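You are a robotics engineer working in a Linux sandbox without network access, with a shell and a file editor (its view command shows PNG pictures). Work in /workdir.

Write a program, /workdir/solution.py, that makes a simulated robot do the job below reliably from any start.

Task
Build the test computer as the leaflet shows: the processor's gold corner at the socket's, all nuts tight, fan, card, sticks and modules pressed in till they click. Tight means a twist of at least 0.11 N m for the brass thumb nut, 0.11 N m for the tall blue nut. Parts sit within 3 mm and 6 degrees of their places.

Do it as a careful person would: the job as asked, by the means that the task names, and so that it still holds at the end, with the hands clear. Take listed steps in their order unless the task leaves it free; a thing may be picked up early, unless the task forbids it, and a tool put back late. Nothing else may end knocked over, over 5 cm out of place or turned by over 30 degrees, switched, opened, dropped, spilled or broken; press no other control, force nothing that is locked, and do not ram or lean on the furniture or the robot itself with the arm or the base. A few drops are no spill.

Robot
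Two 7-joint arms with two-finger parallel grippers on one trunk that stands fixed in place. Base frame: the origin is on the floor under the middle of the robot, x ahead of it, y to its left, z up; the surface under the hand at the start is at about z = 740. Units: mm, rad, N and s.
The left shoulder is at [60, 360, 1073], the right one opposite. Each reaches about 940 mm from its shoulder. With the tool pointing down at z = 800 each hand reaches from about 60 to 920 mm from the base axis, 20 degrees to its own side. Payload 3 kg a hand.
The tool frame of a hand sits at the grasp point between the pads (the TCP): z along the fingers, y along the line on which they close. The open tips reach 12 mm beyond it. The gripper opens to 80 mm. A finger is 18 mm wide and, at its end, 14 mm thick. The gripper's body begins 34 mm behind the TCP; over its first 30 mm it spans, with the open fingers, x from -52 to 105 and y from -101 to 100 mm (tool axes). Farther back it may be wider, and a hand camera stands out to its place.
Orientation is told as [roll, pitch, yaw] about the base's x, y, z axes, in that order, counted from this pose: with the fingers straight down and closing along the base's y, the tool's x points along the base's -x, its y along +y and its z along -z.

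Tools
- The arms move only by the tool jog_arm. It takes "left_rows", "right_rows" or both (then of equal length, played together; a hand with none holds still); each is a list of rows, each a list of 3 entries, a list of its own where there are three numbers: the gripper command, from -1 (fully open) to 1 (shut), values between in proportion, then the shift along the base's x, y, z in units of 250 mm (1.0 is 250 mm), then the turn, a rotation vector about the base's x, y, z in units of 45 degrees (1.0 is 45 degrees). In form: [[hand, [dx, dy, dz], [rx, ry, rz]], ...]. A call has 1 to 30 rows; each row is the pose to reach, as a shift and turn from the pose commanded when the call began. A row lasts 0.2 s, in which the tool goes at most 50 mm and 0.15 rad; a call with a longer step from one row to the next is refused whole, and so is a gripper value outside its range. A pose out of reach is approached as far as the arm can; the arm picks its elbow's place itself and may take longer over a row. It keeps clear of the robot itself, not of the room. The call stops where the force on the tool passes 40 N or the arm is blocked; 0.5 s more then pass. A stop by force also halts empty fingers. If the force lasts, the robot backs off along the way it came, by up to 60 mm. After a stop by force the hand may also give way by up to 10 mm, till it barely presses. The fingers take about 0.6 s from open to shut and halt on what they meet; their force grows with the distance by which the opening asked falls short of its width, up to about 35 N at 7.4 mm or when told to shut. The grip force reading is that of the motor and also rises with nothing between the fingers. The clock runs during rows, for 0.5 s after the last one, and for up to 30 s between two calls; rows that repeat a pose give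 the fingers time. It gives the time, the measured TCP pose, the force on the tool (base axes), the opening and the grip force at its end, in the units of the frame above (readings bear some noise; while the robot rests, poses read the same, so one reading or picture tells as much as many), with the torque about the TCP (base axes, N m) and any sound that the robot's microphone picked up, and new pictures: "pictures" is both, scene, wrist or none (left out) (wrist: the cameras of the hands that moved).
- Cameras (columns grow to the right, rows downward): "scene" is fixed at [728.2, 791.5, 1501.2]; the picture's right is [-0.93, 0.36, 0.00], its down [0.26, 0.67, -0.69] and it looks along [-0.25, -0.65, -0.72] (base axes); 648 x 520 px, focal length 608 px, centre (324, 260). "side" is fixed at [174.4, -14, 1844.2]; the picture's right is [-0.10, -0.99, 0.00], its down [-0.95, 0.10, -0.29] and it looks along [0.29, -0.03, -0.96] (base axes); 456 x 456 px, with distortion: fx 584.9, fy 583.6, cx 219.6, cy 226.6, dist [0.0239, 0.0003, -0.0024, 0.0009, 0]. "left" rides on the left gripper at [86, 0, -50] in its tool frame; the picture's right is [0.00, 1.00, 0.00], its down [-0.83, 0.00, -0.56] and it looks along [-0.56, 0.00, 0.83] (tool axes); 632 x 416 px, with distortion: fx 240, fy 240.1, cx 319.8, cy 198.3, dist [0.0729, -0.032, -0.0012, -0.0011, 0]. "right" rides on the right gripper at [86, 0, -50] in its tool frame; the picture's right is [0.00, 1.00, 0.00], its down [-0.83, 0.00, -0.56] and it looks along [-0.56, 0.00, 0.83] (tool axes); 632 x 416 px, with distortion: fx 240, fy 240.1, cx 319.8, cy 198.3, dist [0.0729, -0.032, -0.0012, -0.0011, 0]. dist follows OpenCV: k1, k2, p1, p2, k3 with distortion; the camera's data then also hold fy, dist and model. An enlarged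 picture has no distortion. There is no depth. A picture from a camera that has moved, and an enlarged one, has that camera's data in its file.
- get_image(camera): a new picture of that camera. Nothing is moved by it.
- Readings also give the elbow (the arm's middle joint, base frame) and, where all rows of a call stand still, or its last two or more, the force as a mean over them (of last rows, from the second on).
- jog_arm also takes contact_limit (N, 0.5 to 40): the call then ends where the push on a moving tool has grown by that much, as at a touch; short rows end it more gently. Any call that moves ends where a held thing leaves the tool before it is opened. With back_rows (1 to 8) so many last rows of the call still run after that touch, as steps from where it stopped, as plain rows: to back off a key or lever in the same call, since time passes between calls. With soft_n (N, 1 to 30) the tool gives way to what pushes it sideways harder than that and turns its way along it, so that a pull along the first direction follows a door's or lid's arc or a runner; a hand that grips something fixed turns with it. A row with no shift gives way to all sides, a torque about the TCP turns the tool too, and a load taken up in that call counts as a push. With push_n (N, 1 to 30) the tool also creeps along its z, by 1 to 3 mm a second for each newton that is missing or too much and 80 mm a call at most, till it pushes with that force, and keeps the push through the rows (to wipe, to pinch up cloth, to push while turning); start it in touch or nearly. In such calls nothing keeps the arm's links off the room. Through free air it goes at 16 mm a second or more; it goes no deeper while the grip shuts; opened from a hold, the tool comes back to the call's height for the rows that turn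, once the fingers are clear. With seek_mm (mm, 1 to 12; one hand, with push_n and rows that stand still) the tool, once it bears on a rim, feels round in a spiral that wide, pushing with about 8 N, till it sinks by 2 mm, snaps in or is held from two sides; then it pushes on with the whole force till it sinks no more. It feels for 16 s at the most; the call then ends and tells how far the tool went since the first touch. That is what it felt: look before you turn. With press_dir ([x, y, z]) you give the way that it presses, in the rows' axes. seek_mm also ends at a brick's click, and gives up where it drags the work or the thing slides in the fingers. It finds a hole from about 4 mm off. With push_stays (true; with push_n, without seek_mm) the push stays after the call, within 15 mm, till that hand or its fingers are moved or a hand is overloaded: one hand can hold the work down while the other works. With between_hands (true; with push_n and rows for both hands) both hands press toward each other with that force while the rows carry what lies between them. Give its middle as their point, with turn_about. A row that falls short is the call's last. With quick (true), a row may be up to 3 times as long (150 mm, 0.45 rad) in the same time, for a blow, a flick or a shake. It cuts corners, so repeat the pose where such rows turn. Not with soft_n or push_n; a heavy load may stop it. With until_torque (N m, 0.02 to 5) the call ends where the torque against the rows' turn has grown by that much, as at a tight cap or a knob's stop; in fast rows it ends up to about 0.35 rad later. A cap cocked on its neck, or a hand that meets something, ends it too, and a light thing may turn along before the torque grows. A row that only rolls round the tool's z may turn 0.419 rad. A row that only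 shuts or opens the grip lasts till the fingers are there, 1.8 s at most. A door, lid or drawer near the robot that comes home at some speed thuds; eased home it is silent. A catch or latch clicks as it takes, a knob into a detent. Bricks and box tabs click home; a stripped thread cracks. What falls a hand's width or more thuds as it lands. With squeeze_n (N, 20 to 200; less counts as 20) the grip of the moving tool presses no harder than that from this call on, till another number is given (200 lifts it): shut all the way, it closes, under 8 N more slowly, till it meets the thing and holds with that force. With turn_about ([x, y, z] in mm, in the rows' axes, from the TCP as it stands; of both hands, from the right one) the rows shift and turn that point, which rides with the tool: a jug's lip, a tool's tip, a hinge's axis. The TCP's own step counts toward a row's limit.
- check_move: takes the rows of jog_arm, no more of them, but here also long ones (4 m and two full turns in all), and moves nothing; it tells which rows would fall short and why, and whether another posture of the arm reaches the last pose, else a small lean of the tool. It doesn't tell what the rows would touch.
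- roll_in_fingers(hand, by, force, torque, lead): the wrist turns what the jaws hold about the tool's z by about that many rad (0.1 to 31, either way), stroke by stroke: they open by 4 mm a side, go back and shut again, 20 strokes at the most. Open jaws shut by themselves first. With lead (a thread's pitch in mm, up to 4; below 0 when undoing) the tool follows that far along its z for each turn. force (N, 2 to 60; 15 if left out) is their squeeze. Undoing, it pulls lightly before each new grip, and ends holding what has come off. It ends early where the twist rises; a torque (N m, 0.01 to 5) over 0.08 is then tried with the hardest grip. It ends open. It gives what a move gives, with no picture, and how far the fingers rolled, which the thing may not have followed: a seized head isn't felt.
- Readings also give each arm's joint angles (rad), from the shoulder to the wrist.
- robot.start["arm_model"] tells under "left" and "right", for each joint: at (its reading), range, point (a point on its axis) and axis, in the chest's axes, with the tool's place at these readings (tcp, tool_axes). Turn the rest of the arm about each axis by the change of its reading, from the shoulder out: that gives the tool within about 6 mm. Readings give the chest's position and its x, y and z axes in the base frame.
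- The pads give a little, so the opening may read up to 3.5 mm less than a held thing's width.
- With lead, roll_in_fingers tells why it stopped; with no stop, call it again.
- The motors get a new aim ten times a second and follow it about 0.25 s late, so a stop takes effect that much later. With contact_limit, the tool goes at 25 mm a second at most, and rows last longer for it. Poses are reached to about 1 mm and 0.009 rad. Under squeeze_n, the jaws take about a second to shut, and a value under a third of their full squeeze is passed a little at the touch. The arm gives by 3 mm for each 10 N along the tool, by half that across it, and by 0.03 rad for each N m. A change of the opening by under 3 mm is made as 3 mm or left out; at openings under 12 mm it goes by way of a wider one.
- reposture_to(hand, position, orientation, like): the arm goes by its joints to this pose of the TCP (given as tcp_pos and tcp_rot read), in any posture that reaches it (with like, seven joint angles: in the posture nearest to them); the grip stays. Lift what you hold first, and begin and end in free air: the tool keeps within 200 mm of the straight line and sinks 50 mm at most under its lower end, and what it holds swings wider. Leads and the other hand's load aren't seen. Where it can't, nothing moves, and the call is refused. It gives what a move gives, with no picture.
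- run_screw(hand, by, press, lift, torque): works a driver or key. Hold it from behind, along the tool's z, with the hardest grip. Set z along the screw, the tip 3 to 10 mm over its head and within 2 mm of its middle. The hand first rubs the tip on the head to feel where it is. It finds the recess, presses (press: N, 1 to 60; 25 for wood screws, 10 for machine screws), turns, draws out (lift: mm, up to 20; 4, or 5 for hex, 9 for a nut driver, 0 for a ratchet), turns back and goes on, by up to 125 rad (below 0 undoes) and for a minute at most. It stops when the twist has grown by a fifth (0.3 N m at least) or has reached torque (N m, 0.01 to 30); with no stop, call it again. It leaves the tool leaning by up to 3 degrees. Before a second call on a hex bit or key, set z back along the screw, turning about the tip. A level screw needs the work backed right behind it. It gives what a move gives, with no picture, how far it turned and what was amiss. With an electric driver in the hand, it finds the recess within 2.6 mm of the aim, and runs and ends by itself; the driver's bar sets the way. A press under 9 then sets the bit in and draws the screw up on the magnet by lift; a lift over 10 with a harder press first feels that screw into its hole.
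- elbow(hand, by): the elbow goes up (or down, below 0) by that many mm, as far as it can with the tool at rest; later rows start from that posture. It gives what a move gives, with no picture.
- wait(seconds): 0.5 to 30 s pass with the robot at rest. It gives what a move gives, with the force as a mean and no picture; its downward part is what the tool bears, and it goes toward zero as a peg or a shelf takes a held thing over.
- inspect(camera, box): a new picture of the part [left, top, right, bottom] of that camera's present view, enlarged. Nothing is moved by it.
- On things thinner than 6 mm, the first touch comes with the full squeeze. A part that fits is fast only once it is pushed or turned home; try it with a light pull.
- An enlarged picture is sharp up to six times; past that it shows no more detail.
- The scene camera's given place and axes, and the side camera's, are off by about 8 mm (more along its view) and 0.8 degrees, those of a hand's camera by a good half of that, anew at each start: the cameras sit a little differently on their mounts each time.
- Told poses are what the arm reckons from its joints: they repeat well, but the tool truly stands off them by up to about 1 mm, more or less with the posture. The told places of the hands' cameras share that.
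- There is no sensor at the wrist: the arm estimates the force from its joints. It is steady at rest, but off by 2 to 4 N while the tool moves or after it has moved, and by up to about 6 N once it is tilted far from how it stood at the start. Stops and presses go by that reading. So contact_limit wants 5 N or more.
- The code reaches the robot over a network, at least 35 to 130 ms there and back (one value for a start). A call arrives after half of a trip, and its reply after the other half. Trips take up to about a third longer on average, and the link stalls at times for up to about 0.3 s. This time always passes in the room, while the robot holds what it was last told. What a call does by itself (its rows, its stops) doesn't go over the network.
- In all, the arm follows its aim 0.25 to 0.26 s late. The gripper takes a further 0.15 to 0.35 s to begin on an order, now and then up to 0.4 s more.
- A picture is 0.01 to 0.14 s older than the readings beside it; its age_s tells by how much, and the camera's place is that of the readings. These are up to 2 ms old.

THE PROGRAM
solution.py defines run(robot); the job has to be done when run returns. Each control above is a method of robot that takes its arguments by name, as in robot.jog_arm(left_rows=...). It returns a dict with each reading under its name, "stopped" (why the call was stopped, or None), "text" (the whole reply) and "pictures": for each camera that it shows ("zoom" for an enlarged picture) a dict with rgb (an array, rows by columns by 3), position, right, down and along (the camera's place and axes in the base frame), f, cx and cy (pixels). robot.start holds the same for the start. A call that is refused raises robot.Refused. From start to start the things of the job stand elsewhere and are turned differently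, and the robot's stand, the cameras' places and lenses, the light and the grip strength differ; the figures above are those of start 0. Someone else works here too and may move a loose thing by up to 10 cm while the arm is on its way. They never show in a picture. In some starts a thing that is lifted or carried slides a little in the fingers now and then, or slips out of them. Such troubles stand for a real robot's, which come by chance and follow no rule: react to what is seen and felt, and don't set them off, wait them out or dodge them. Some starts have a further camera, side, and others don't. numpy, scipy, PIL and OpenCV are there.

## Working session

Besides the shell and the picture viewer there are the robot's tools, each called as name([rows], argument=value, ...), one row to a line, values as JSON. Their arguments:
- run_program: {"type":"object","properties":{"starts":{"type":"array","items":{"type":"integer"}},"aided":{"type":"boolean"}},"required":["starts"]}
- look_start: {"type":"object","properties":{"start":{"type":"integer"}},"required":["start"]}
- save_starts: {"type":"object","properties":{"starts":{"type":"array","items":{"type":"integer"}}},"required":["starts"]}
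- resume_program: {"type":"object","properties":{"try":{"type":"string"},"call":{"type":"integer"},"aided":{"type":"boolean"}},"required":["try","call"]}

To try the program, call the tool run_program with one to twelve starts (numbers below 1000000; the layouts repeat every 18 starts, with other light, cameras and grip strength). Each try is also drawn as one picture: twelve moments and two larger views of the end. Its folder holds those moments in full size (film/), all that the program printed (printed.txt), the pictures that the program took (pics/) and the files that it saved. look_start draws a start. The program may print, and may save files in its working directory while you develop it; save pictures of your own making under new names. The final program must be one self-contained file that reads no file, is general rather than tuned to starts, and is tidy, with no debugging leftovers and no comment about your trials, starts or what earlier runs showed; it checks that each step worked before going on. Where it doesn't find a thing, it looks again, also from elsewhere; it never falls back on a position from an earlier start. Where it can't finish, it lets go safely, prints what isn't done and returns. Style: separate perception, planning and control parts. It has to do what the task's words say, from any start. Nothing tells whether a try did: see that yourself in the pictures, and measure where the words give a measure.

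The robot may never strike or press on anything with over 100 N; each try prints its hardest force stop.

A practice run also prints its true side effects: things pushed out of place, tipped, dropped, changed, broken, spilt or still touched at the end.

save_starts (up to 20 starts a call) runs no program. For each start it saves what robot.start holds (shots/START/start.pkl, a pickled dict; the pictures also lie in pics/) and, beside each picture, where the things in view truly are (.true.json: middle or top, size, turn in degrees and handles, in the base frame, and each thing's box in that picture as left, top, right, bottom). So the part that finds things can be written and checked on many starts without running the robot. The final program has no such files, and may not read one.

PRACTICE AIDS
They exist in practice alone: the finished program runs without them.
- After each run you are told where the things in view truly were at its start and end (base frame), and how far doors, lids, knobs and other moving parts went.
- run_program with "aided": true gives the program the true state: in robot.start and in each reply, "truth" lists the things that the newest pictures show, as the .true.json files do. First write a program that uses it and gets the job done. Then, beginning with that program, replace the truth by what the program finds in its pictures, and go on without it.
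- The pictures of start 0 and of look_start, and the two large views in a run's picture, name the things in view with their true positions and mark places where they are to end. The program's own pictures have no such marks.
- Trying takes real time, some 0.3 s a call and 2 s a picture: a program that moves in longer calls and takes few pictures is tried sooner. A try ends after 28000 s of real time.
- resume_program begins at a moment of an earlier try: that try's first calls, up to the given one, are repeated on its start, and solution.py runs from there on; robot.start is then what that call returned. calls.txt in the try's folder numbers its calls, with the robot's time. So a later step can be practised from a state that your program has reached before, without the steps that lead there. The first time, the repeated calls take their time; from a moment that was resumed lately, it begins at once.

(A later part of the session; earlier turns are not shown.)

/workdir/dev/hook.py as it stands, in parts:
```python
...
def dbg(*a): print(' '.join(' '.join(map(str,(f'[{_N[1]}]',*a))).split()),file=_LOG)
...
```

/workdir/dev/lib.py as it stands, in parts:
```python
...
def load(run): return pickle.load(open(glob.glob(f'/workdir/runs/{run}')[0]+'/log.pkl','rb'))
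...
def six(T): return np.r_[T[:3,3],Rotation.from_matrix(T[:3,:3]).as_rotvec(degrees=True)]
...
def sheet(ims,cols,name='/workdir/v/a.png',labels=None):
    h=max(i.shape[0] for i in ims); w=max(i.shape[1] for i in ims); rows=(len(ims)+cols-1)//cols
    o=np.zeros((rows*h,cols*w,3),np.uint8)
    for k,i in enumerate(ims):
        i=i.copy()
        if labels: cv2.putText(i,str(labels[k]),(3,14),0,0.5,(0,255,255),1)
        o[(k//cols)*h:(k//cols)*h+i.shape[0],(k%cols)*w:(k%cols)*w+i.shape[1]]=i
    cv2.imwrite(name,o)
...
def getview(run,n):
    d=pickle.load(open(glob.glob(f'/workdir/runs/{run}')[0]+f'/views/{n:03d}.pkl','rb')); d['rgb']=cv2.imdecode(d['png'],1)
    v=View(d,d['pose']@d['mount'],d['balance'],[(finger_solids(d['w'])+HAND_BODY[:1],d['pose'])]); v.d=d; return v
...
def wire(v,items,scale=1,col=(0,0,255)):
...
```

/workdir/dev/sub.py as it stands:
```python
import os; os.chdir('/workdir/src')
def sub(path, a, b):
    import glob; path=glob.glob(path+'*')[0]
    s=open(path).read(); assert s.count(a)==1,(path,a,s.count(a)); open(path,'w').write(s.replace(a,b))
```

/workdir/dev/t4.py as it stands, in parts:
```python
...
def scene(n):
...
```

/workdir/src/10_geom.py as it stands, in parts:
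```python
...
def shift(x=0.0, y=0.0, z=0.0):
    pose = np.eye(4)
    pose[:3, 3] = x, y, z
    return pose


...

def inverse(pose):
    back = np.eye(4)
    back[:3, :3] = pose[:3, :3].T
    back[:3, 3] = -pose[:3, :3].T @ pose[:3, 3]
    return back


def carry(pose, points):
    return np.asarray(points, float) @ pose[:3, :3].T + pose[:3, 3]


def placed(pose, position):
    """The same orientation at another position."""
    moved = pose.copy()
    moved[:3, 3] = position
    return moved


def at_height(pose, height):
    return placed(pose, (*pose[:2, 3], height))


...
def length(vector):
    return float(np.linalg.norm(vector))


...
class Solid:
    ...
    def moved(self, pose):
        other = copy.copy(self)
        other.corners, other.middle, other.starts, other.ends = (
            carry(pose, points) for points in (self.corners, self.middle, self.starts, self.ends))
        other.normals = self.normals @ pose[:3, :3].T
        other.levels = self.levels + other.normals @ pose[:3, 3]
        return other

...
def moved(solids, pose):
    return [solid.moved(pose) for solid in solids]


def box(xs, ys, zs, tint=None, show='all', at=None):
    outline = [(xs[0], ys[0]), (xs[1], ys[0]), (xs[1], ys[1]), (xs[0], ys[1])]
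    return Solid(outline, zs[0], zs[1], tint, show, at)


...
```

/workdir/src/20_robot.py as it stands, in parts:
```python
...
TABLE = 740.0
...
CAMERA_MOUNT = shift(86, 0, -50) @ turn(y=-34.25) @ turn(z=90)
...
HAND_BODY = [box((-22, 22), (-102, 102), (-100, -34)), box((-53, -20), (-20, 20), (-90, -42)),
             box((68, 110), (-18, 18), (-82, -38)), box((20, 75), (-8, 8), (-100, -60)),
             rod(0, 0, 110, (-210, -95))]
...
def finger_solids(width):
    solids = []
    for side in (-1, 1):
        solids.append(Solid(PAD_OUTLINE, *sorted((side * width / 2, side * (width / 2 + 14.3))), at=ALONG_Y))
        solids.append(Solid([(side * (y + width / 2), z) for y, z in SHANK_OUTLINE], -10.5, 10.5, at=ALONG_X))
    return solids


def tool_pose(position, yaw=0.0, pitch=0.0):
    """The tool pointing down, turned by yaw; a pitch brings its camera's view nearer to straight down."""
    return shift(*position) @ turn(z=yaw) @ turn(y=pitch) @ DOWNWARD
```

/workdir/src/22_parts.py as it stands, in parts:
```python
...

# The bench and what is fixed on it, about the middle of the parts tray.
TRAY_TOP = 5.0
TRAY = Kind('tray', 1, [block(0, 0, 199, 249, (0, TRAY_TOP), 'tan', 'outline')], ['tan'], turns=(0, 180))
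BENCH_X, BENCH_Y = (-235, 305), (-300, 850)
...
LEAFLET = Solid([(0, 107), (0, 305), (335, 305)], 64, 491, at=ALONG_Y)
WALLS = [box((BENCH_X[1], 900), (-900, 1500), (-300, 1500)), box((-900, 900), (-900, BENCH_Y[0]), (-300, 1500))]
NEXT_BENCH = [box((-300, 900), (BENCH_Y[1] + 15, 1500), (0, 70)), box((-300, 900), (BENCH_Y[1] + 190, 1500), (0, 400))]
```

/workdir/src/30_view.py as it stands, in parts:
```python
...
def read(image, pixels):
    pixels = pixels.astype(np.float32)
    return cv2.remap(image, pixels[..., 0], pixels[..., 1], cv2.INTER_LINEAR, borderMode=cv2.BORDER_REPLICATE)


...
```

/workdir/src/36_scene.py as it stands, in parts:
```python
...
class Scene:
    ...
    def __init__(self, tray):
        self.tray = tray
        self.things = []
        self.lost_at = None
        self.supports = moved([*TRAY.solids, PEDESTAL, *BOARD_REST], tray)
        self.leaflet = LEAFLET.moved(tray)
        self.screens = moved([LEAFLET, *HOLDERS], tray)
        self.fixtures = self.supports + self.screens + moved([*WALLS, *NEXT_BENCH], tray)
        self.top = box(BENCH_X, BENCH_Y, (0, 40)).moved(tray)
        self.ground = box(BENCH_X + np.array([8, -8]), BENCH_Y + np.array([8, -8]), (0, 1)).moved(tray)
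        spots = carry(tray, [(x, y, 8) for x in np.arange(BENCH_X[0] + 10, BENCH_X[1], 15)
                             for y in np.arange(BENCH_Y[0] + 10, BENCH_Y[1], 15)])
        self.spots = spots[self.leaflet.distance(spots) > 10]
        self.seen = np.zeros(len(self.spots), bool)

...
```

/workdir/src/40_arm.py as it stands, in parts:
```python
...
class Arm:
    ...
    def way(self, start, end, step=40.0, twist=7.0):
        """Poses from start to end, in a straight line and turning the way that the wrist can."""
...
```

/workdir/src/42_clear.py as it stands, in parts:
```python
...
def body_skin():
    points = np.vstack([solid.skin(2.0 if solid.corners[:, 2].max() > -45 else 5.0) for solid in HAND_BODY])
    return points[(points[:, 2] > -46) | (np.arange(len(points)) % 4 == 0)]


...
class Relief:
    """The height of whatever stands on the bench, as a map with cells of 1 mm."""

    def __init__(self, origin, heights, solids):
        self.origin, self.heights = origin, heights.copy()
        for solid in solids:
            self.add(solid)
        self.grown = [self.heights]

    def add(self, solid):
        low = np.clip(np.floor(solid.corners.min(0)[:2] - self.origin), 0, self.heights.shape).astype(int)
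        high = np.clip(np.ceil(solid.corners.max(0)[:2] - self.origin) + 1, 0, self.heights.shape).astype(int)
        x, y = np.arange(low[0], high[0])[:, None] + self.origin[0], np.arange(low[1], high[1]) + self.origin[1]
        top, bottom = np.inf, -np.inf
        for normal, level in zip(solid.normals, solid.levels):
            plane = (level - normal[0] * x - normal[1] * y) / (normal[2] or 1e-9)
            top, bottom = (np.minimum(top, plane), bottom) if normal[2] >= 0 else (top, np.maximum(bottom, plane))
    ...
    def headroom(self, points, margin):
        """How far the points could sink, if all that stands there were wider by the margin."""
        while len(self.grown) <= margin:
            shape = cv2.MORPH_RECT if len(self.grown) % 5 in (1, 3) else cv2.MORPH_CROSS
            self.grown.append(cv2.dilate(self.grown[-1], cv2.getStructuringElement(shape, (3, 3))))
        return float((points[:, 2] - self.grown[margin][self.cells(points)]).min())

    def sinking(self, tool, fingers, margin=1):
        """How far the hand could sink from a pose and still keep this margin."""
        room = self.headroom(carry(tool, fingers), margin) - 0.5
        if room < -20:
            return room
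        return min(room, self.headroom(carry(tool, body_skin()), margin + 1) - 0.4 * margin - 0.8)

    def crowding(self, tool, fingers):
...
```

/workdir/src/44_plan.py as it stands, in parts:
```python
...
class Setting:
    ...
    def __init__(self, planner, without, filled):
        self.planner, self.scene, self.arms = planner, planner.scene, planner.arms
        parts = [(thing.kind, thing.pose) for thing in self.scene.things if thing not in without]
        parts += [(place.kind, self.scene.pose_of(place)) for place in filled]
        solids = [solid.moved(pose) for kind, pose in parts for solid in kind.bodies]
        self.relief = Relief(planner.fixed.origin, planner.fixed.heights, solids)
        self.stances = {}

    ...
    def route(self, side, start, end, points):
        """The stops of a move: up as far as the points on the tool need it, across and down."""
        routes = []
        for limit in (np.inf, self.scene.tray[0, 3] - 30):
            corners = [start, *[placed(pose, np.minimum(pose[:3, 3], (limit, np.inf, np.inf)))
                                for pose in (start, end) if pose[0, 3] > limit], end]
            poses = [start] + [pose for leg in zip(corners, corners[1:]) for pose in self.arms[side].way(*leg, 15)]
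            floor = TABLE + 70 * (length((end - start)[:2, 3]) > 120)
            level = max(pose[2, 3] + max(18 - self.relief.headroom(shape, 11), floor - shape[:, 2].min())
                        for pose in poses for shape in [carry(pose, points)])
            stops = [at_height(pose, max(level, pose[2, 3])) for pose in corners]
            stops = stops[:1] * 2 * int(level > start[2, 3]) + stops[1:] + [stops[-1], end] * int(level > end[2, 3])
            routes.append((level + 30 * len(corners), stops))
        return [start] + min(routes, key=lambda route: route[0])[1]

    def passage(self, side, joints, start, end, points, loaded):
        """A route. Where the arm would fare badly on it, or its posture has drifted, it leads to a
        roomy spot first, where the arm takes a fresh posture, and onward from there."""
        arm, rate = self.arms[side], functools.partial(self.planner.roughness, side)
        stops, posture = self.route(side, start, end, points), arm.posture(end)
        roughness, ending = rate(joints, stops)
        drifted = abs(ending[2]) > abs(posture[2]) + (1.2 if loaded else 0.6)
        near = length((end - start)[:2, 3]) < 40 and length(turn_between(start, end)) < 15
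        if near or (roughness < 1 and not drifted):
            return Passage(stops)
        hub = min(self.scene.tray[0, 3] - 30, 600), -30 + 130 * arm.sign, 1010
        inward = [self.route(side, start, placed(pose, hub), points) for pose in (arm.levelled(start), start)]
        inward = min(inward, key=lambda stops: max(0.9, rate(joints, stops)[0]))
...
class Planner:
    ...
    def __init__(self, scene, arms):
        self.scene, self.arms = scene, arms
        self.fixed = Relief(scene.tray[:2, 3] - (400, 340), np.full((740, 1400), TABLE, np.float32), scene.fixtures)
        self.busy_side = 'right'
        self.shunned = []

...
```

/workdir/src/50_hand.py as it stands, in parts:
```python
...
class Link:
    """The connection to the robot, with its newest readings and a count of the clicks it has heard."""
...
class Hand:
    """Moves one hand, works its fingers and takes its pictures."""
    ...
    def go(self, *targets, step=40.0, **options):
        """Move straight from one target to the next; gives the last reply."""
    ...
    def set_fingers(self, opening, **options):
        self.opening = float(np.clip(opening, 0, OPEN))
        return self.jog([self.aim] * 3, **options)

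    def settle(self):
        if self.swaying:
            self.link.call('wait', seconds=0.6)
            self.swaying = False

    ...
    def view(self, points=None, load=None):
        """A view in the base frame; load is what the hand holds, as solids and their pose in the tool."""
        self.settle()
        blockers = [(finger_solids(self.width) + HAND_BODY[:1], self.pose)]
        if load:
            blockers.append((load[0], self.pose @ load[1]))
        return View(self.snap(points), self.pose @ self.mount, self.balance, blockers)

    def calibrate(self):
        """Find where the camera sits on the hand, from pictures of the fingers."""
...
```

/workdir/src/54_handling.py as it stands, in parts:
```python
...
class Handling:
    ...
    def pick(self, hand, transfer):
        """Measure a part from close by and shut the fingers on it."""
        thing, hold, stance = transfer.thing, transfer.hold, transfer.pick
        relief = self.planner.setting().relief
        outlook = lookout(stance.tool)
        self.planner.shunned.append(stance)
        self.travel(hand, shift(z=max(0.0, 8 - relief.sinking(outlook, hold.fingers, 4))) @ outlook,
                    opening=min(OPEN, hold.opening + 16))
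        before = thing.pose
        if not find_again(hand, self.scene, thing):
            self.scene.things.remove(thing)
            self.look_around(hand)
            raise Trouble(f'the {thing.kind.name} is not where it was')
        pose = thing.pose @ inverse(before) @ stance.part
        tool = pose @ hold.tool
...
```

```bash
cd /workdir; cat dev/build.sh; cat dev/lib.py; ls dev v | head -100; cat dev/t4.py dev/t5.py
```

```text
#!/bin/bash
# build.sh [extra files]: solution.py = src + extras
cd /workdir; cat src/*.py "$@" | sed -e :a -e '/^\n*$/{$d;N;ba' -e '}' > solution.py; python3 -m py_compile solution.py
import glob,pickle,sys,time
for _f in sorted(glob.glob('/workdir/src/*.py')): exec(compile(open(_f).read(),_f,'exec'))
np.set_printoptions(precision=2,suppress=True,linewidth=200)
def load(run): return pickle.load(open(glob.glob(f'/workdir/runs/{run}')[0]+'/log.pkl','rb'))
def told(p):
    M=np.array([p['right'],p['down'],p['along']]).T; u,s,v=np.linalg.svd(M); T=np.eye(4); T[:3,:3]=u@v; T[:3,3]=p['position']; return T
def tcp(p):
    T=np.eye(4); T[:3,:3]=p['R']; T[:3,3]=p['tcp']; return T
NOM=np.eye(4); NOM[:3,:3]=np.array([[0,1,0],[-np.cos(np.radians(34)),0,-np.sin(np.radians(34))],[-np.sin(np.radians(34)),0,np.cos(np.radians(34))]]).T; NOM[:3,3]=86,0,-50
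def six(T): return np.r_[T[:3,3],Rotation.from_matrix(T[:3,:3]).as_rotvec(degrees=True)]
def overlay(view,items,scale=1,gamma=0.7,crop=None):
    im=(255*(np.clip(view.rgb,0,255)/255)**gamma).astype(np.uint8)[...,::-1].copy()
    im=cv2.resize(im,None,fx=scale,fy=scale,interpolation=cv2.INTER_CUBIC)
    for solids,pose in items:
        P,N,t,o=edge_points(solids,pose,view,900)
        for q,k in zip(view.project(carry(pose,P)),t):
            q=(q+0.5)*scale-0.5
            im[int(round(q[1])),int(round(q[0]))]=(0,0,255) if k else (255,0,255)
            if scale>1.4: cv2.circle(im,(int(q[0]*16),int(q[1]*16)),10,(0,0,255) if k else (255,0,255),-1,cv2.LINE_AA,4)
    if crop: im=im[int(crop[1]*scale):int(crop[3]*scale),int(crop[0]*scale):int(crop[2]*scale)]
    return im
def sheet(ims,cols,name='/workdir/v/a.png',labels=None):
    h=max(i.shape[0] for i in ims); w=max(i.shape[1] for i in ims); rows=(len(ims)+cols-1)//cols
    o=np.zeros((rows*h,cols*w,3),np.uint8)
    for k,i in enumerate(ims):
        i=i.copy()
        if labels: cv2.putText(i,str(labels[k]),(3,14),0,0.5,(0,255,255),1)
        o[(k//cols)*h:(k//cols)*h+i.shape[0],(k%cols)*w:(k%cols)*w+i.shape[1]]=i
    cv2.imwrite(name,o)
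def ray(view,uv):
    f=(np.array(uv,float)-view.centre)/view.focal
    return view.camera[:3,:3]@np.r_[f,1]
def onplane(view,uv,axis,val,pose=np.eye(4)):
    B=inverse(pose); e=carry(B,view.eye); r=B[:3,:3]@ray(view,uv)
    return e+r*(val-e[axis])/r[axis]
def measure(make,par,sets,free,its=5,reach=(1.5,1.0,0.7,0.5,0.5,0.5,0.5,0.5),prior=1.0,verbose=True):
    """make(par,extra)->solids; sets: list of dict(views=[(view,extra)],pose,doubt). Joint fit of dimensions and poses."""
    par=dict(par); p0=dict(par); nf=len(free)
    for it in range(its):
        H=np.eye(nf)*prior; b=np.array([p0[k]-par[k] for k in free],float)*prior; keep=[]; errs=[]; cache={}
        for S in sets:
            basis=np.diag(np.array(S['doubt'],float))[np.array(S['doubt'])>0]
            Js,Ks,es,ws=[],[],[],[]
            for v,x in S['views']:
                if x not in cache: cache[x]=(make(par,x),[make({**par,k:par[k]+0.01},x) for k in free])
                sol,alts=cache[x]
                ev=Evidence(sol,S['pose'],v,reach[it]*3,700)
                if len(ev.points)<5: continue
                e,s=ev.nearest(S['pose'],max(reach[it]*ev.scale*0.6,0.8))
                K=np.zeros((len(e),nf))
                for o in set(ev.owner):
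                    m=ev.owner==o; P=ev.points[m]; a=sol[o].starts; d=sol[o].ends-a
                    t=np.clip(np.einsum('pek,ek->pe',P[:,None]-a,d)/np.maximum((d*d).sum(1),1e-9),0,1)
                    i=np.linalg.norm(a+t[...,None]*d-P[:,None],axis=2).argmin(1); t=t[np.arange(len(P)),i]
                    for k,alt in enumerate(alts):
                        Q=alt[o].starts[i]+(alt[o].ends-alt[o].starts)[i]*t[:,None]
                        K[m,k]=np.sum((v.project(carry(S['pose'],Q))-ev.pixels[m])*ev.normals[m],1)/0.01
                Js.append(ev.rates(S['pose'],basis) if len(basis) else np.zeros((len(e),0))); Ks.append(K); es.append(e)
                ws.append(s/(1+(e/max(reach[it]*ev.scale*0.5,0.8))**2)**2)
                errs.append(e[s>0.4])
            J,K,e,w=np.vstack(Js),np.vstack(Ks),np.concatenate(es),np.concatenate(ws)
            A=np.linalg.inv(J.T@(J*w[:,None])+np.eye(len(basis))*1.0); B=J.T@(K*w[:,None]); c=J.T@(w*e)
            H+=K.T@(K*w[:,None])-B.T@A@B; b+=K.T@(w*e)-B.T@A@c; keep.append((S,basis,A,B,c))
        d=np.linalg.solve(H,b) if nf else np.zeros(0)
        for k,x in zip(free,d): par[k]+=x
        for S,basis,A,B,c in keep:
            if len(basis): S['pose']=nudged(S['pose'],(A@(c-B@d))@basis)
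    sd=np.sqrt(np.diag(np.linalg.inv(H))) if nf else []
    if verbose: print('rms',round(1.48*np.median(abs(np.concatenate(errs))),2),' '.join(f'{k}={par[k]:.2f}'+('?' if s>0.3 else '') for k,s in zip(free,sd)))
    return par
def ba_mount(t,r):
    T=NOM@turn(*r); T[:3,3]+=t; return T
BA={4:((4.68,4.73,-4.21),(0.44,-0.68,0.06)),22:((-8.24,-1.07,1.8),(0.24,-0.48,0.27)),9:((-1.23,4.23,0.98),(-0.58,-0.48,0.42))}
def getview(run,n):
    d=pickle.load(open(glob.glob(f'/workdir/runs/{run}')[0]+f'/views/{n:03d}.pkl','rb')); d['rgb']=cv2.imdecode(d['png'],1)
    v=View(d,d['pose']@d['mount'],d['balance'],[(finger_solids(d['w'])+HAND_BODY[:1],d['pose'])]); v.d=d; return v
def allviews(run,tag=None):
    n=len(glob.glob(glob.glob(f'/workdir/runs/{run}')[0]+'/views/*.pkl')); V=[getview(run,i+1) for i in range(n)]
    return [v for v in V if tag is None or v.d['tag']==tag]
def show(v,scale=1,gamma=0.7): return overlay(v,[],scale,gamma)
def tri(pairs):
    A=np.zeros((3,3));b=np.zeros(3)
    for v,uv in pairs:
        r=unit(ray(v,uv)); M=np.eye(3)-np.outer(r,r); A+=M; b+=M@v.eye
    return np.linalg.solve(A,b)
def ortho(v,pose,xs,ys,z,S,gamma=0.6,grid=10):
    X,Y=np.meshgrid(np.arange(xs[1],xs[0],-1/S),np.arange(ys[1],ys[0],-1/S),indexing='ij')
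    im=read(v.rgb,v.project(carry(pose,np.stack([X,Y,np.full_like(X,z)],-1))))
    im=(255*(np.clip(im,0,255)/255)**gamma).astype('u1')[...,::-1].copy()
    if grid:
        for x in range(int(np.ceil(xs[0]/grid))*grid,int(xs[1])+1,grid):
            r=int(round((xs[1]-x)*S)); cv2.line(im,(0,r),(8,r),(0,0,255)); cv2.putText(im,str(x),(9,r+4),0,0.35,(0,0,255))
            for y in range(int(np.ceil(ys[0]/grid))*grid,int(ys[1])+1,grid): cv2.circle(im,(int(round((ys[1]-y)*S)),r),1,(0,0,255),-1)
        for y in range(int(np.ceil(ys[0]/grid))*grid,int(ys[1])+1,grid):
            c=int(round((ys[1]-y)*S)); cv2.putText(im,str(y),(c-10,12),0,0.35,(0,0,255))
    return im
def old005(i):
    p=load('005_start0')[i]; m=MOUNT0[p['cam']]; v=View(p,tcp(p)@m,(.98,.98,1.045),[(finger_solids(80)+HAND_BODY[:1],tcp(p))]); return v
MOUNT0={'left':getview('010*',7).d['mount'],'right':getview('010*',24).d['mount']}
import re
def kind_of(n): return next(k for k in KINDS+[TRAY] if k.name.startswith(n))
_PL=[FRAME_PLACE]+[p for ps in STEPS for p in ps]
def restore(d):
    sc=Scene(d['tray']); sc.seen=np.unpackbits(d['seen'])[:len(sc.seen)]>0
    for n,pose,pl,done in d['things']:
        t=Thing(kind_of(n),pose); t.place=None if pl is None else _PL[pl]; t.done=done; sc.things.append(t)
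    return sc
def ids(run):
    out=[]
    for l in open(glob.glob(f'/workdir/runs/{run}')[0]+'/log.txt'):
        m=re.match(r'\[\d+\] id v(\d+) (.*?) ([\d.-]+) \[(.*)\] yaw (\S+) tilt (\d+)',l)
        if m: out.append((int(m[1]),kind_of(m[2]),float(m[3]),np.array(m[4].split(),float)))
    return out
def reid(run,n):
    _,kind,m0,pos=next(e for e in ids(run) if e[0]==n); v=getview(run,n)
    if not v.d['state']: return v,kind,*identify(v,kind,v.project(pos),unblocked(v),lambda *a:TABLE)
    sc=restore(v.d['state']); vb=v.behind(sc.blockers())
    px=(np.array(v.rgb.shape[1::-1])-1)/2 if kind.radius<100 and v.inside(v.project(pos),60) and length(v.project(pos)-[316,208])<90 else v.project(pos+(0,0,8))
    m,pose=identify(vb,kind,px,sc.unexplained(vb,kind)&unblocked(v),sc.support); return vb,kind,m,pose
def idsheet(items,cols=3,scale=0.66):
    ims=[];lab=[]
    for run,n in items:
        v,k,m,pose=reid(run,n); ims.append(cv2.resize(overlay(v,[(k.solids,pose)]),None,fx=scale,fy=scale,interpolation=cv2.INTER_AREA) if scale<1 else overlay(v,[(k.solids,pose)],scale)); lab.append(f'{run[-2:]} v{n} {k.name[:6]} {m:.2f} c{colour_score(v,k,pose):.2f}')
    sheet(ims,cols,labels=lab)
def wire(v,items,scale=1,col=(0,0,255)):
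    im=show(v,scale)
    for solids,pose in items:
        eye=carry(inverse(pose),v.eye)
        for s in solids:
            if s.show=='none': continue
            a,b,_=s.edges_from(eye)
            for p,q in zip(a,b):
                P=carry(pose,np.linspace(p,q,20)); P=P[(P-v.eye)@v.camera[:3,2]>5]
                if len(P)>1: cv2.polylines(im,[np.clip(((v.project(P)+.5)*scale-.5)*16,-1e6,1e6).astype(np.int32)],False,col,1,cv2.LINE_AA,4)
    return im
dev:
ba.py
base0.py
board0.pkl
build.sh
c0.py
cal.py
cal0.pkl
cfg.json
e1.py
e10.py
e11.py
e12.py
e2.py
e20.py
e21.py
e3.py
e4.py
e5.py
e6.py
e7.py
e8.py
e9.py
f0.py
hook.py
ids.py
k0.py
lay.py
lg.sh
lib.py
m1.py
m2.py
mont.py
mounts.pkl
scene0.pkl
scene1.pkl
scene10.pkl
scene11.pkl
scene12.pkl
scene13.pkl
scene14.pkl
scene15.pkl
scene16.pkl
scene17.pkl
scene2.pkl
scene3.pkl
scene4.pkl
scene5.pkl
scene6.pkl
scene7.pkl
scene8.pkl
scene9.pkl
sub.py
t1.py
t2.py
t3.py
t4.py
t5.py
watch.sh
x0.py

v:
a.png
b.png
lay0.png
lay1.png
leaf0.png
m.png
m2.png
s0.png
s1.png
s2.png
scenes0.png
scenes1.png
scenes2.png
# dry run of the planner on saved scenes
exec(open('/workdir/dev/lib.py').read())
def tl(T): return f'({T[0,3]:.0f},{T[1,3]:.0f} y{heading(T[:3,1])-90:.0f} p{np.degrees(np.arcsin(np.clip(T[2,0],-1,1))):.0f})'
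def scene(n):
    d,truth=pickle.load(open(f'/workdir/dev/scene{n}.pkl','rb')); sc=restore(d); sc.seen[:]=True
    for t in sc.things:
        if t.kind in KEYED and np.trace(t.pose[:3,:3])<-0.9 and t.pose[2,2]>.9: t.pose=t.pose@turn(z=180)
        if t.kind is YELLOW and t.pose[2,0]>.9: t.pose=t.pose@turn(z=180)
    for t in sc.things:
        if t.kind in(SPACER,BRASS_NUT): t.pose=shift(*t.middle[:2],740)
    if not sc.of(PROCESSOR): sc.things.append(Thing(PROCESSOR,sc.tray@shift(-61.7,84.5,14)))
    for t in sc.of(FRAME): t.pose=shift(*sc.tray[:3,3])@shift(-10,275.5,0)
    return sc
class Sim:
    def __init__(s,P): s.P=P; s.T=dict(REST_POSES); s.j={k:a.posture(s.T[k]) for k,a in P.arms.items()}; s.log=[]; s.n=0
    def go(s,side,*stops):
        a=s.P.arms[side]
        for T in stops:
            for p in a.way(s.T[side],T,20,5):
                s.j[side]=j=a.reach(s.j[side],p,2); F,pts,_=a.forward(j)
                s.log.append(((pts[3,1]-s.P.scene.tray[1,3]+300) if side=='right' else 999,np.minimum(j-a.limits[:,0],a.limits[:,1]-j)[:3].min(),length(F[:3,3]-p[:3,3])))
            s.T[side]=T
    def route(s,side,T,th=None):
        p=s.P.setting(th).passage(side,s.j[side],s.T[side],T,body_skin()[::5],bool(th)); s.go(side,*p.stops)
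        if p.onward: s.j[side]=p.posture; s.T[side]=p.onward[0]; s.go(side,*p.onward); s.n+=1; s.h+='H' if th else 'h'
    def rest(s,side): s.route(side,REST_POSES[side])
    def transfer(s,tr):
        side=tr.pick.side; o='left' if side=='right' else 'right'; s.log=[]; s.h=''
        if s.T[o] is not REST_POSES[o]: s.rest(o); s.T[o]=REST_POSES[o]
        s.route(side,lookout(tr.pick.tool)); s.go(side,tr.pick.tool); s.route(side,lookout(tr.put.tool),tr.thing); s.go(side,tr.put.tool,lookout(tr.put.tool))
        L=np.array(s.log); return s.h+(f'!E{L[:,0].min():.0f}' if L[:,0].min()<150 else '')+(f'!J{L[:,1].min():.1f}' if L[:,1].min()<.5 else '')+(f'!M{L[:,2].max():.0f}' if L[:,2].max()>3 else '')
for n in map(int,sys.argv[1:]):
    s=pickle.load(open(f'/workdir/shots/{n}/start.pkl','rb')); arms={k:Arm(s,k) for k in('left','right')}
    sc=scene(n); P=Planner(sc,arms); t0=time.time(); out=[]; sim=Sim(P)
    for places in STEPS:
        places=list(places); k=places[0].kind; tries=0; out.append('| '+k.name[:3])
        while places and tries<12:
            tries+=1
            if not sc.loose(k):
                th=Thing(k,sc.pose_of(places[0])); th.place=places.pop(0); th.done=True; sc.things.append(th); out.append('miss'); continue
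            tr=P.forestalling() if k is BOARD else NO_TRANSFER
            tr=tr if tr.thing else P.delivery(places)
            for th in sc.loose(k): tr=tr if tr.thing else P.clearing(th)
            if not tr.thing:
                out.append('FAIL'); pickle.dump(dict(tray=sc.tray,seen=np.packbits(sc.seen),things=[(t.kind.name,t.pose,_PL.index(t.place) if t.place else None,t.done) for t in sc.things],places=[_PL.index(p) for p in places]),open(f'/tmp/fail_{n}_{k.name[:3]}.pkl','wb')); th=sc.loose(k)[0]; th.pose=sc.pose_of(places[0]); th.place=places.pop(0); continue
            P.busy_side=tr.pick.side; th=tr.thing
            txt=f'{tr.pick.side[0]}{tr.cost:.0f}'+(f'p{lean_of(tr.pick.tool):.0f}/{lean_of(tr.put.tool):.0f}' if max(lean_of(tr.pick.tool),lean_of(tr.put.tool))>13 else '')
            txt+=sim.transfer(tr)
            if tr.place:
                th.place=tr.place; th.pose=shift(z=2-tr.place.inside)@tr.put.part; places.remove(tr.place)
                if tr.place.fixing=='screw': sw=P.setting(th).sweep(th); txt+=f'~{sw.side[0]}{sw.first-sw.last:.0f}{"p%d"%lean_of(sw.hold.tool) if lean_of(sw.hold.tool)>1 else ""}' if sw.cost<np.inf else '~FAIL'
                if tr.place.fixing=='press': txt+=f'^{P.setting(th).crowning(th).cost:.0f}'+('o' if length(tr.hold.pinch.spot[:2])>5 else '')
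            else: th.pose=tr.put.part; txt=f'[{th.kind.name[:3]} {txt}]'
            out.append(txt)
    print(n,*out,f'{time.time()-t0:.0f}s rep{sim.n}',flush=True)
import sys; A=sys.argv[1:]; sys.argv=sys.argv[:1]
exec(open('/workdir/dev/t4.py').read())
def why(S,side,h,pose):
    a=S.arms[side]; best='R'
    for q in alike(h.kind,pose):
        tool=q@h.tool
        r=('R' if length(a.wrist(tool))>=800 else 'T') if not a.may_reach(tool) else 'C' if S.relief.crowding(tool,h.fingers)==np.inf else 'S' if S.planner.strain(side,tool)==np.inf else 'L' if S.planner.strain(side,lookout(tool))==np.inf else '.'
        best=max(best,r,key='RTCSL.'.index)
    return best
for f in A:
    d=pickle.load(open(f,'rb')); n=int(f.split('_')[1]); sc=restore(d); places=[_PL[i] for i in d['places']]
    s=pickle.load(open(f'/workdir/shots/{n}/start.pkl','rb')); arms={k:Arm(s,k) for k in('left','right')}; P=Planner(sc,arms)
    k=places[0].kind; th=sc.loose(k)[0]; S=P.setting(th)
    for pl in places:
      goal=P.goal(pl)
      print(f[10:-4],th.middle.round(),'top dir',round(heading(th.pose[:3,2])),'goal',goal[:2,3].round(),'takers',S.sides_for(k,th.pose),'givers',S.sides_for(k,goal))
      for side in arms:
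        for sg in(1,-1):
            hs=[h for h in holds_of(k) if h.cost in(0,0.2*3,0.2*6) and (h.tool[:3,1]@k.pinches[0].axis)*sg>0 and max(lean_of(th.pose@h.tool),lean_of(goal@h.tool))<=60 and h.fits]
            hs.sort(key=lambda h:(h.cost,lean_of(goal@h.tool)))
            a,b=(''.join(why(S,side,h,p) for h in hs) for p in(th.pose,goal))
            if hs and '.' in a+b: print('   ',side[0],sg,a,b)
```

```bash
cd /workdir; cat > /tmp/p.py <<'EOF'
exec(open('/workdir/dev/sub.py').read())
sub('10','''def inverse(pose):
    back = np.eye(4)
    back[:3, :3] = pose[:3, :3].T
    back[:3, 3] = -pose[:3, :3].T @ pose[:3, 3]
    return back
''','''def inverse(pose):
    return np.linalg.inv(pose)
''')
sub('22','''WALLS = [box((BENCH_X[1], 900), (-900, 1500), (-300, 1500)), box((-900, 900), (-900, BENCH_Y[0]), (-300, 1500))]
''','')
sub('22','''# The bench and what is fixed on it, about the middle of the parts tray.
''','''# The bench and what is fixed on it, about the middle of the parts tray. Walls bound it at the rear and right.
''')
sub('36','''moved([*WALLS, *NEXT_BENCH], tray)
''','''moved(NEXT_BENCH, tray)
        self.corner = tray @ shift(BENCH_X[1], BENCH_Y[0])
''')
sub('42','''    """The height of whatever stands on the bench, as a map with cells of 1 mm."""

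    def __init__(self, origin, heights, solids):
        self.origin, self.heights = origin, heights.copy()
        for solid in solids:
            self.add(solid)
        self.grown = [self.heights]
''','''    """The height of whatever stands on the bench, as a map with cells of 1 mm, and the corner of its walls."""

    def __init__(self, corner, solids, heights=np.full((740, 1400), TABLE, np.float32)):
        self.from_corner, self.origin = inverse(corner), corner[:2, 3] - (705, 40)
        self.heights = heights.copy()
        for solid in solids:
            self.add(solid)
        self.grown = [self.heights]
''')
sub('42','''    def sinking(self, tool, fingers, margin=1):
        """How far the hand could sink from a pose and still keep this margin."""
        room = self.headroom(carry(tool, fingers), margin) - 0.5
        if room < -20:
            return room
        return min(room, self.headroom(carry(tool, body_skin()), margin + 1) - 0.4 * margin - 0.8)
''','''    def wall_room(self, points):
        local = carry(self.from_corner, points)
        return min(-local[:, 0].max(), local[:, 1].min())

    def sinking(self, tool, fingers, margin=1):
        """How far the hand could sink from a pose and still keep this margin."""
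        room = self.headroom(carry(tool, fingers), margin) - 0.5
        if room < -20:
            return room
        body = carry(tool, body_skin())
        if self.wall_room(body) < 5 + margin:
            return -np.inf
        return min(room, self.headroom(body, margin + 1) - 0.4 * margin - 0.8)
''')
sub('44','''Relief(planner.fixed.origin, planner.fixed.heights, solids)''','''Relief(self.scene.corner, solids, planner.fixed.heights)''')
sub('44','''Relief(scene.tray[:2, 3] - (400, 340), np.full((740, 1400), TABLE, np.float32), scene.fixtures)''','''Relief(scene.corner, scene.fixtures)''')
sub('44','''        """The stops of a move: up as far as the points on the tool need it, across and down."""
        routes = []
        for limit in (np.inf, self.scene.tray[0, 3] - 30):
            corners = [start, *[placed(pose, np.minimum(pose[:3, 3], (limit, np.inf, np.inf)))
                                for pose in (start, end) if pose[0, 3] > limit], end]
            poses = [start] + [pose for leg in zip(corners, corners[1:]) for pose in self.arms[side].way(*leg, 15)]
            floor = TABLE + 70 * (length((end - start)[:2, 3]) > 120)
            level = max(pose[2, 3] + max(18 - self.relief.headroom(shape, 11), floor - shape[:, 2].min())
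                        for pose in poses for shape in [carry(pose, points)])
            stops = [at_height(pose, max(level, pose[2, 3])) for pose in corners]
            stops = stops[:1] * 2 * int(level > start[2, 3]) + stops[1:] + [stops[-1], end] * int(level > end[2, 3])
            routes.append((level + 30 * len(corners), stops))
        return [start] + min(routes, key=lambda route: route[0])[1]
''','''        """The stops of a move: up as far as the points on the tool need it, across and down.

        It may bend away from the leaflet and the walls.
        """
        routes, (x, y) = [], self.scene.tray[:2, 3]
        for rear, right in itertools.product((np.inf, x - 30), (-np.inf, y - 60)):
            bends = [placed(pose, (min(pose[0, 3], rear), max(pose[1, 3], right), pose[2, 3]))
                     for pose in (start, end) if pose[0, 3] > rear or pose[1, 3] < right]
            if bends or not routes:
                routes.append(self.route_through(side, [start, *bends, end], points))
        return min(routes, key=lambda route: route[0])[1]

    def route_through(self, side, corners, points):
        """The cost and the stops of a route that passes over these poses."""
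        start, end = corners[0], corners[-1]
        poses = [start] + [pose for leg in zip(corners, corners[1:]) for pose in self.arms[side].way(*leg, 15)]
        shapes = [carry(pose, points) for pose in poses]
        floor = TABLE + 70 * (length((end - start)[:2, 3]) > 120)
        level = max(pose[2, 3] + max(18 - self.relief.headroom(shape, 11), floor - shape[:, 2].min())
                    for pose, shape in zip(poses, shapes))
        rooms = [self.relief.wall_room(shape) for shape in shapes]
        squeeze = max(0.0, min(25, rooms[0], rooms[-1]) - min(rooms))
        stops = [at_height(pose, max(level, pose[2, 3])) for pose in corners]
        stops = stops[:1] * 2 * int(level > start[2, 3]) + stops[1:] + [stops[-1], end] * int(level > end[2, 3])
        return level + 30 * len(corners) + 30 * squeeze, [start] + stops
''')
sub('54','''shift(z=max(0.0, 8 - relief.sinking(outlook, hold.fingers, 4))) @ outlook''','''shift(z=np.clip(8 - relief.sinking(outlook, hold.fingers, 4), 0, 40)) @ outlook''')
EOF
python3 /tmp/p.py
cat > dev/e30.py <<'EOF'
def run(robot):
    link=Link(robot); H={s:Hand(link,s) for s in('left','right')}
    for h in H.values():
        h.go(tool_pose((560,300*h.arm.sign,970),0,15)); h.calibrate()
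    L,R=H['left'],H['right']
    # left camera looks about level along -y at the right hand
    T=tool_pose((560,170,960),-90,-45)
    L.go(T); dbg('cam',(L.pose@L.mount)[:3,2],(L.pose@L.mount)[:3,3])
    z=(L.pose@L.mount)[2,3]
    for yaw,w in((90,80),(90,48),(90,20),(0,48),(45,48),(-90,48)):
        R.opening=w; R.go(tool_pose((560,-10,z-50),yaw,0)); R.set_fingers(w); R.settle()
        dbg('R',six(R.pose),R.width)
        for pts in (carry(R.pose,[(x,y,zz) for x in(-60,60) for y in(-110,110) for zz in(-100,15)]),carry(R.pose,[(x,y,zz) for x in(-20,20) for y in(0,110) for zz in(-70,15)])):
            L.view(pts); _pk.dump((R.pose,R.width),open(f'views/r{_N[0]:03d}.pk','wb'))
EOF
dev/build.sh dev/hook.py dev/e30.py
python3 - <<'EOF'
exec(open('/workdir/dev/lib.py').read())
for yaw,p in((-90,-45),(90,-45),(90,45),(-90,45)):
    C=tool_pose((560,170,960),yaw,p)@CAMERA_MOUNT; print(yaw,p,C[:3,2],C[:3,3])
EOF
```

```text
-90 -45 [ 0.   -0.98 -0.19] [560.   266.17 934.54]
90 -45 [ 0.    0.98 -0.19] [560.    73.83 934.54]
90 45 [-0.   -0.19 -0.98] [ 560.    144.54 1056.17]
-90 45 [-0.    0.19 -0.98] [ 560.    195.46 1056.17]
```

run_program(starts=[0], aided=true)

```text
start 0: the program ran to its end; ended at 50 s after 48 calls; force stops 0; side effects: none; picture: runs/023_start0/film.png
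truly, at the start (base frame, mm): small mainboard middle [594.0, 414.0, 769.0], turned 40.0 degrees; orange board spacer middle [519.0, 255.0, 747.0], turned 14.0 degrees; orange board spacer middle [687.0, 189.0, 747.0], turned -91.0 degrees; orange board spacer middle [483.0, 198.0, 747.0], turned 45.0 degrees; small processor middle [573.0, -160.0, 757.0], turned -90.0 degrees; heat sink middle [474.0, -277.0, 755.0], turned -102.0 degrees; brass thumb nut middle [549.0, 182.0, 747.0], turned 173.0 degrees; brass thumb nut middle [439.0, 43.0, 747.0], turned -76.0 degrees; brass thumb nut middle [458.0, 104.0, 747.0], turned 125.0 degrees; brass thumb nut middle [499.0, 10.0, 747.0], turned 23.0 degrees; tall blue nut middle [430.0, -81.0, 749.0], turned -16.0 degrees; tall blue nut middle [448.0, -34.0, 749.0], turned -148.0 degrees; white sink fan middle [564.0, -283.0, 752.0], turned 117.0 degrees; blue memory stick middle [717.0, -285.0, 762.0], turned -90.0 degrees; blue memory stick middle [675.0, -285.0, 762.0], turned -90.0 degrees; green network card middle [675.0, -152.0, 776.0], turned -90.0 degrees
truly, at the end (base frame, mm): small mainboard middle [594.0, 414.0, 769.0], turned 40.0 degrees; orange board spacer middle [519.0, 255.0, 747.0], turned 14.0 degrees; orange board spacer middle [687.0, 189.0, 747.0], turned -91.0 degrees; orange board spacer middle [483.0, 198.0, 747.0], turned 45.0 degrees; small processor middle [573.0, -160.0, 757.0], turned -90.0 degrees; heat sink middle [474.0, -277.0, 755.0], turned -102.0 degrees; brass thumb nut middle [549.0, 182.0, 747.0], turned 173.0 degrees; brass thumb nut middle [439.0, 43.0, 747.0], turned -76.0 degrees; brass thumb nut middle [458.0, 104.0, 747.0], turned 125.0 degrees; brass thumb nut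 middle [499.0, 10.0, 747.0], turned 23.0 degrees; tall blue nut middle [430.0, -81.0, 749.0], turned -16.0 degrees; tall blue nut middle [448.0, -34.0, 749.0], turned -148.0 degrees; white sink fan middle [564.0, -283.0, 752.0], turned 117.0 degrees; blue memory stick middle [717.0, -285.0, 762.0], turned -90.0 degrees; blue memory stick middle [675.0, -285.0, 762.0], turned -90.0 degrees; green network card middle [675.0, -152.0, 776.0], turned -90.0 degrees
```

```bash
cd /workdir; ls runs/023_start0/views; python3 - <<'EOF'
exec(open('/workdir/dev/lib.py').read())
ims=[]
for n in (9,10,13,15):
    v=getview('023*',n); T,w=pickle.load(open(f'/workdir/runs/023_start0/views/r{n:03d}.pk','rb'))
    ims.append(wire(v,[(HAND_BODY+finger_solids(w),T)],1.3)[::-1,::-1])
sheet(ims,2)
EOF
```

```text
001.pkl
002.pkl
003.pkl
004.pkl
005.pkl
006.pkl
007.pkl
008.pkl
009.pkl
010.pkl
011.pkl
012.pkl
013.pkl
014.pkl
015.pkl
016.pkl
017.pkl
018.pkl
r007.pk
r008.pk
r009.pk
r010.pk
r011.pk
r012.pk
r013.pk
r014.pk
r015.pk
r016.pk
r017.pk
r018.pk
```

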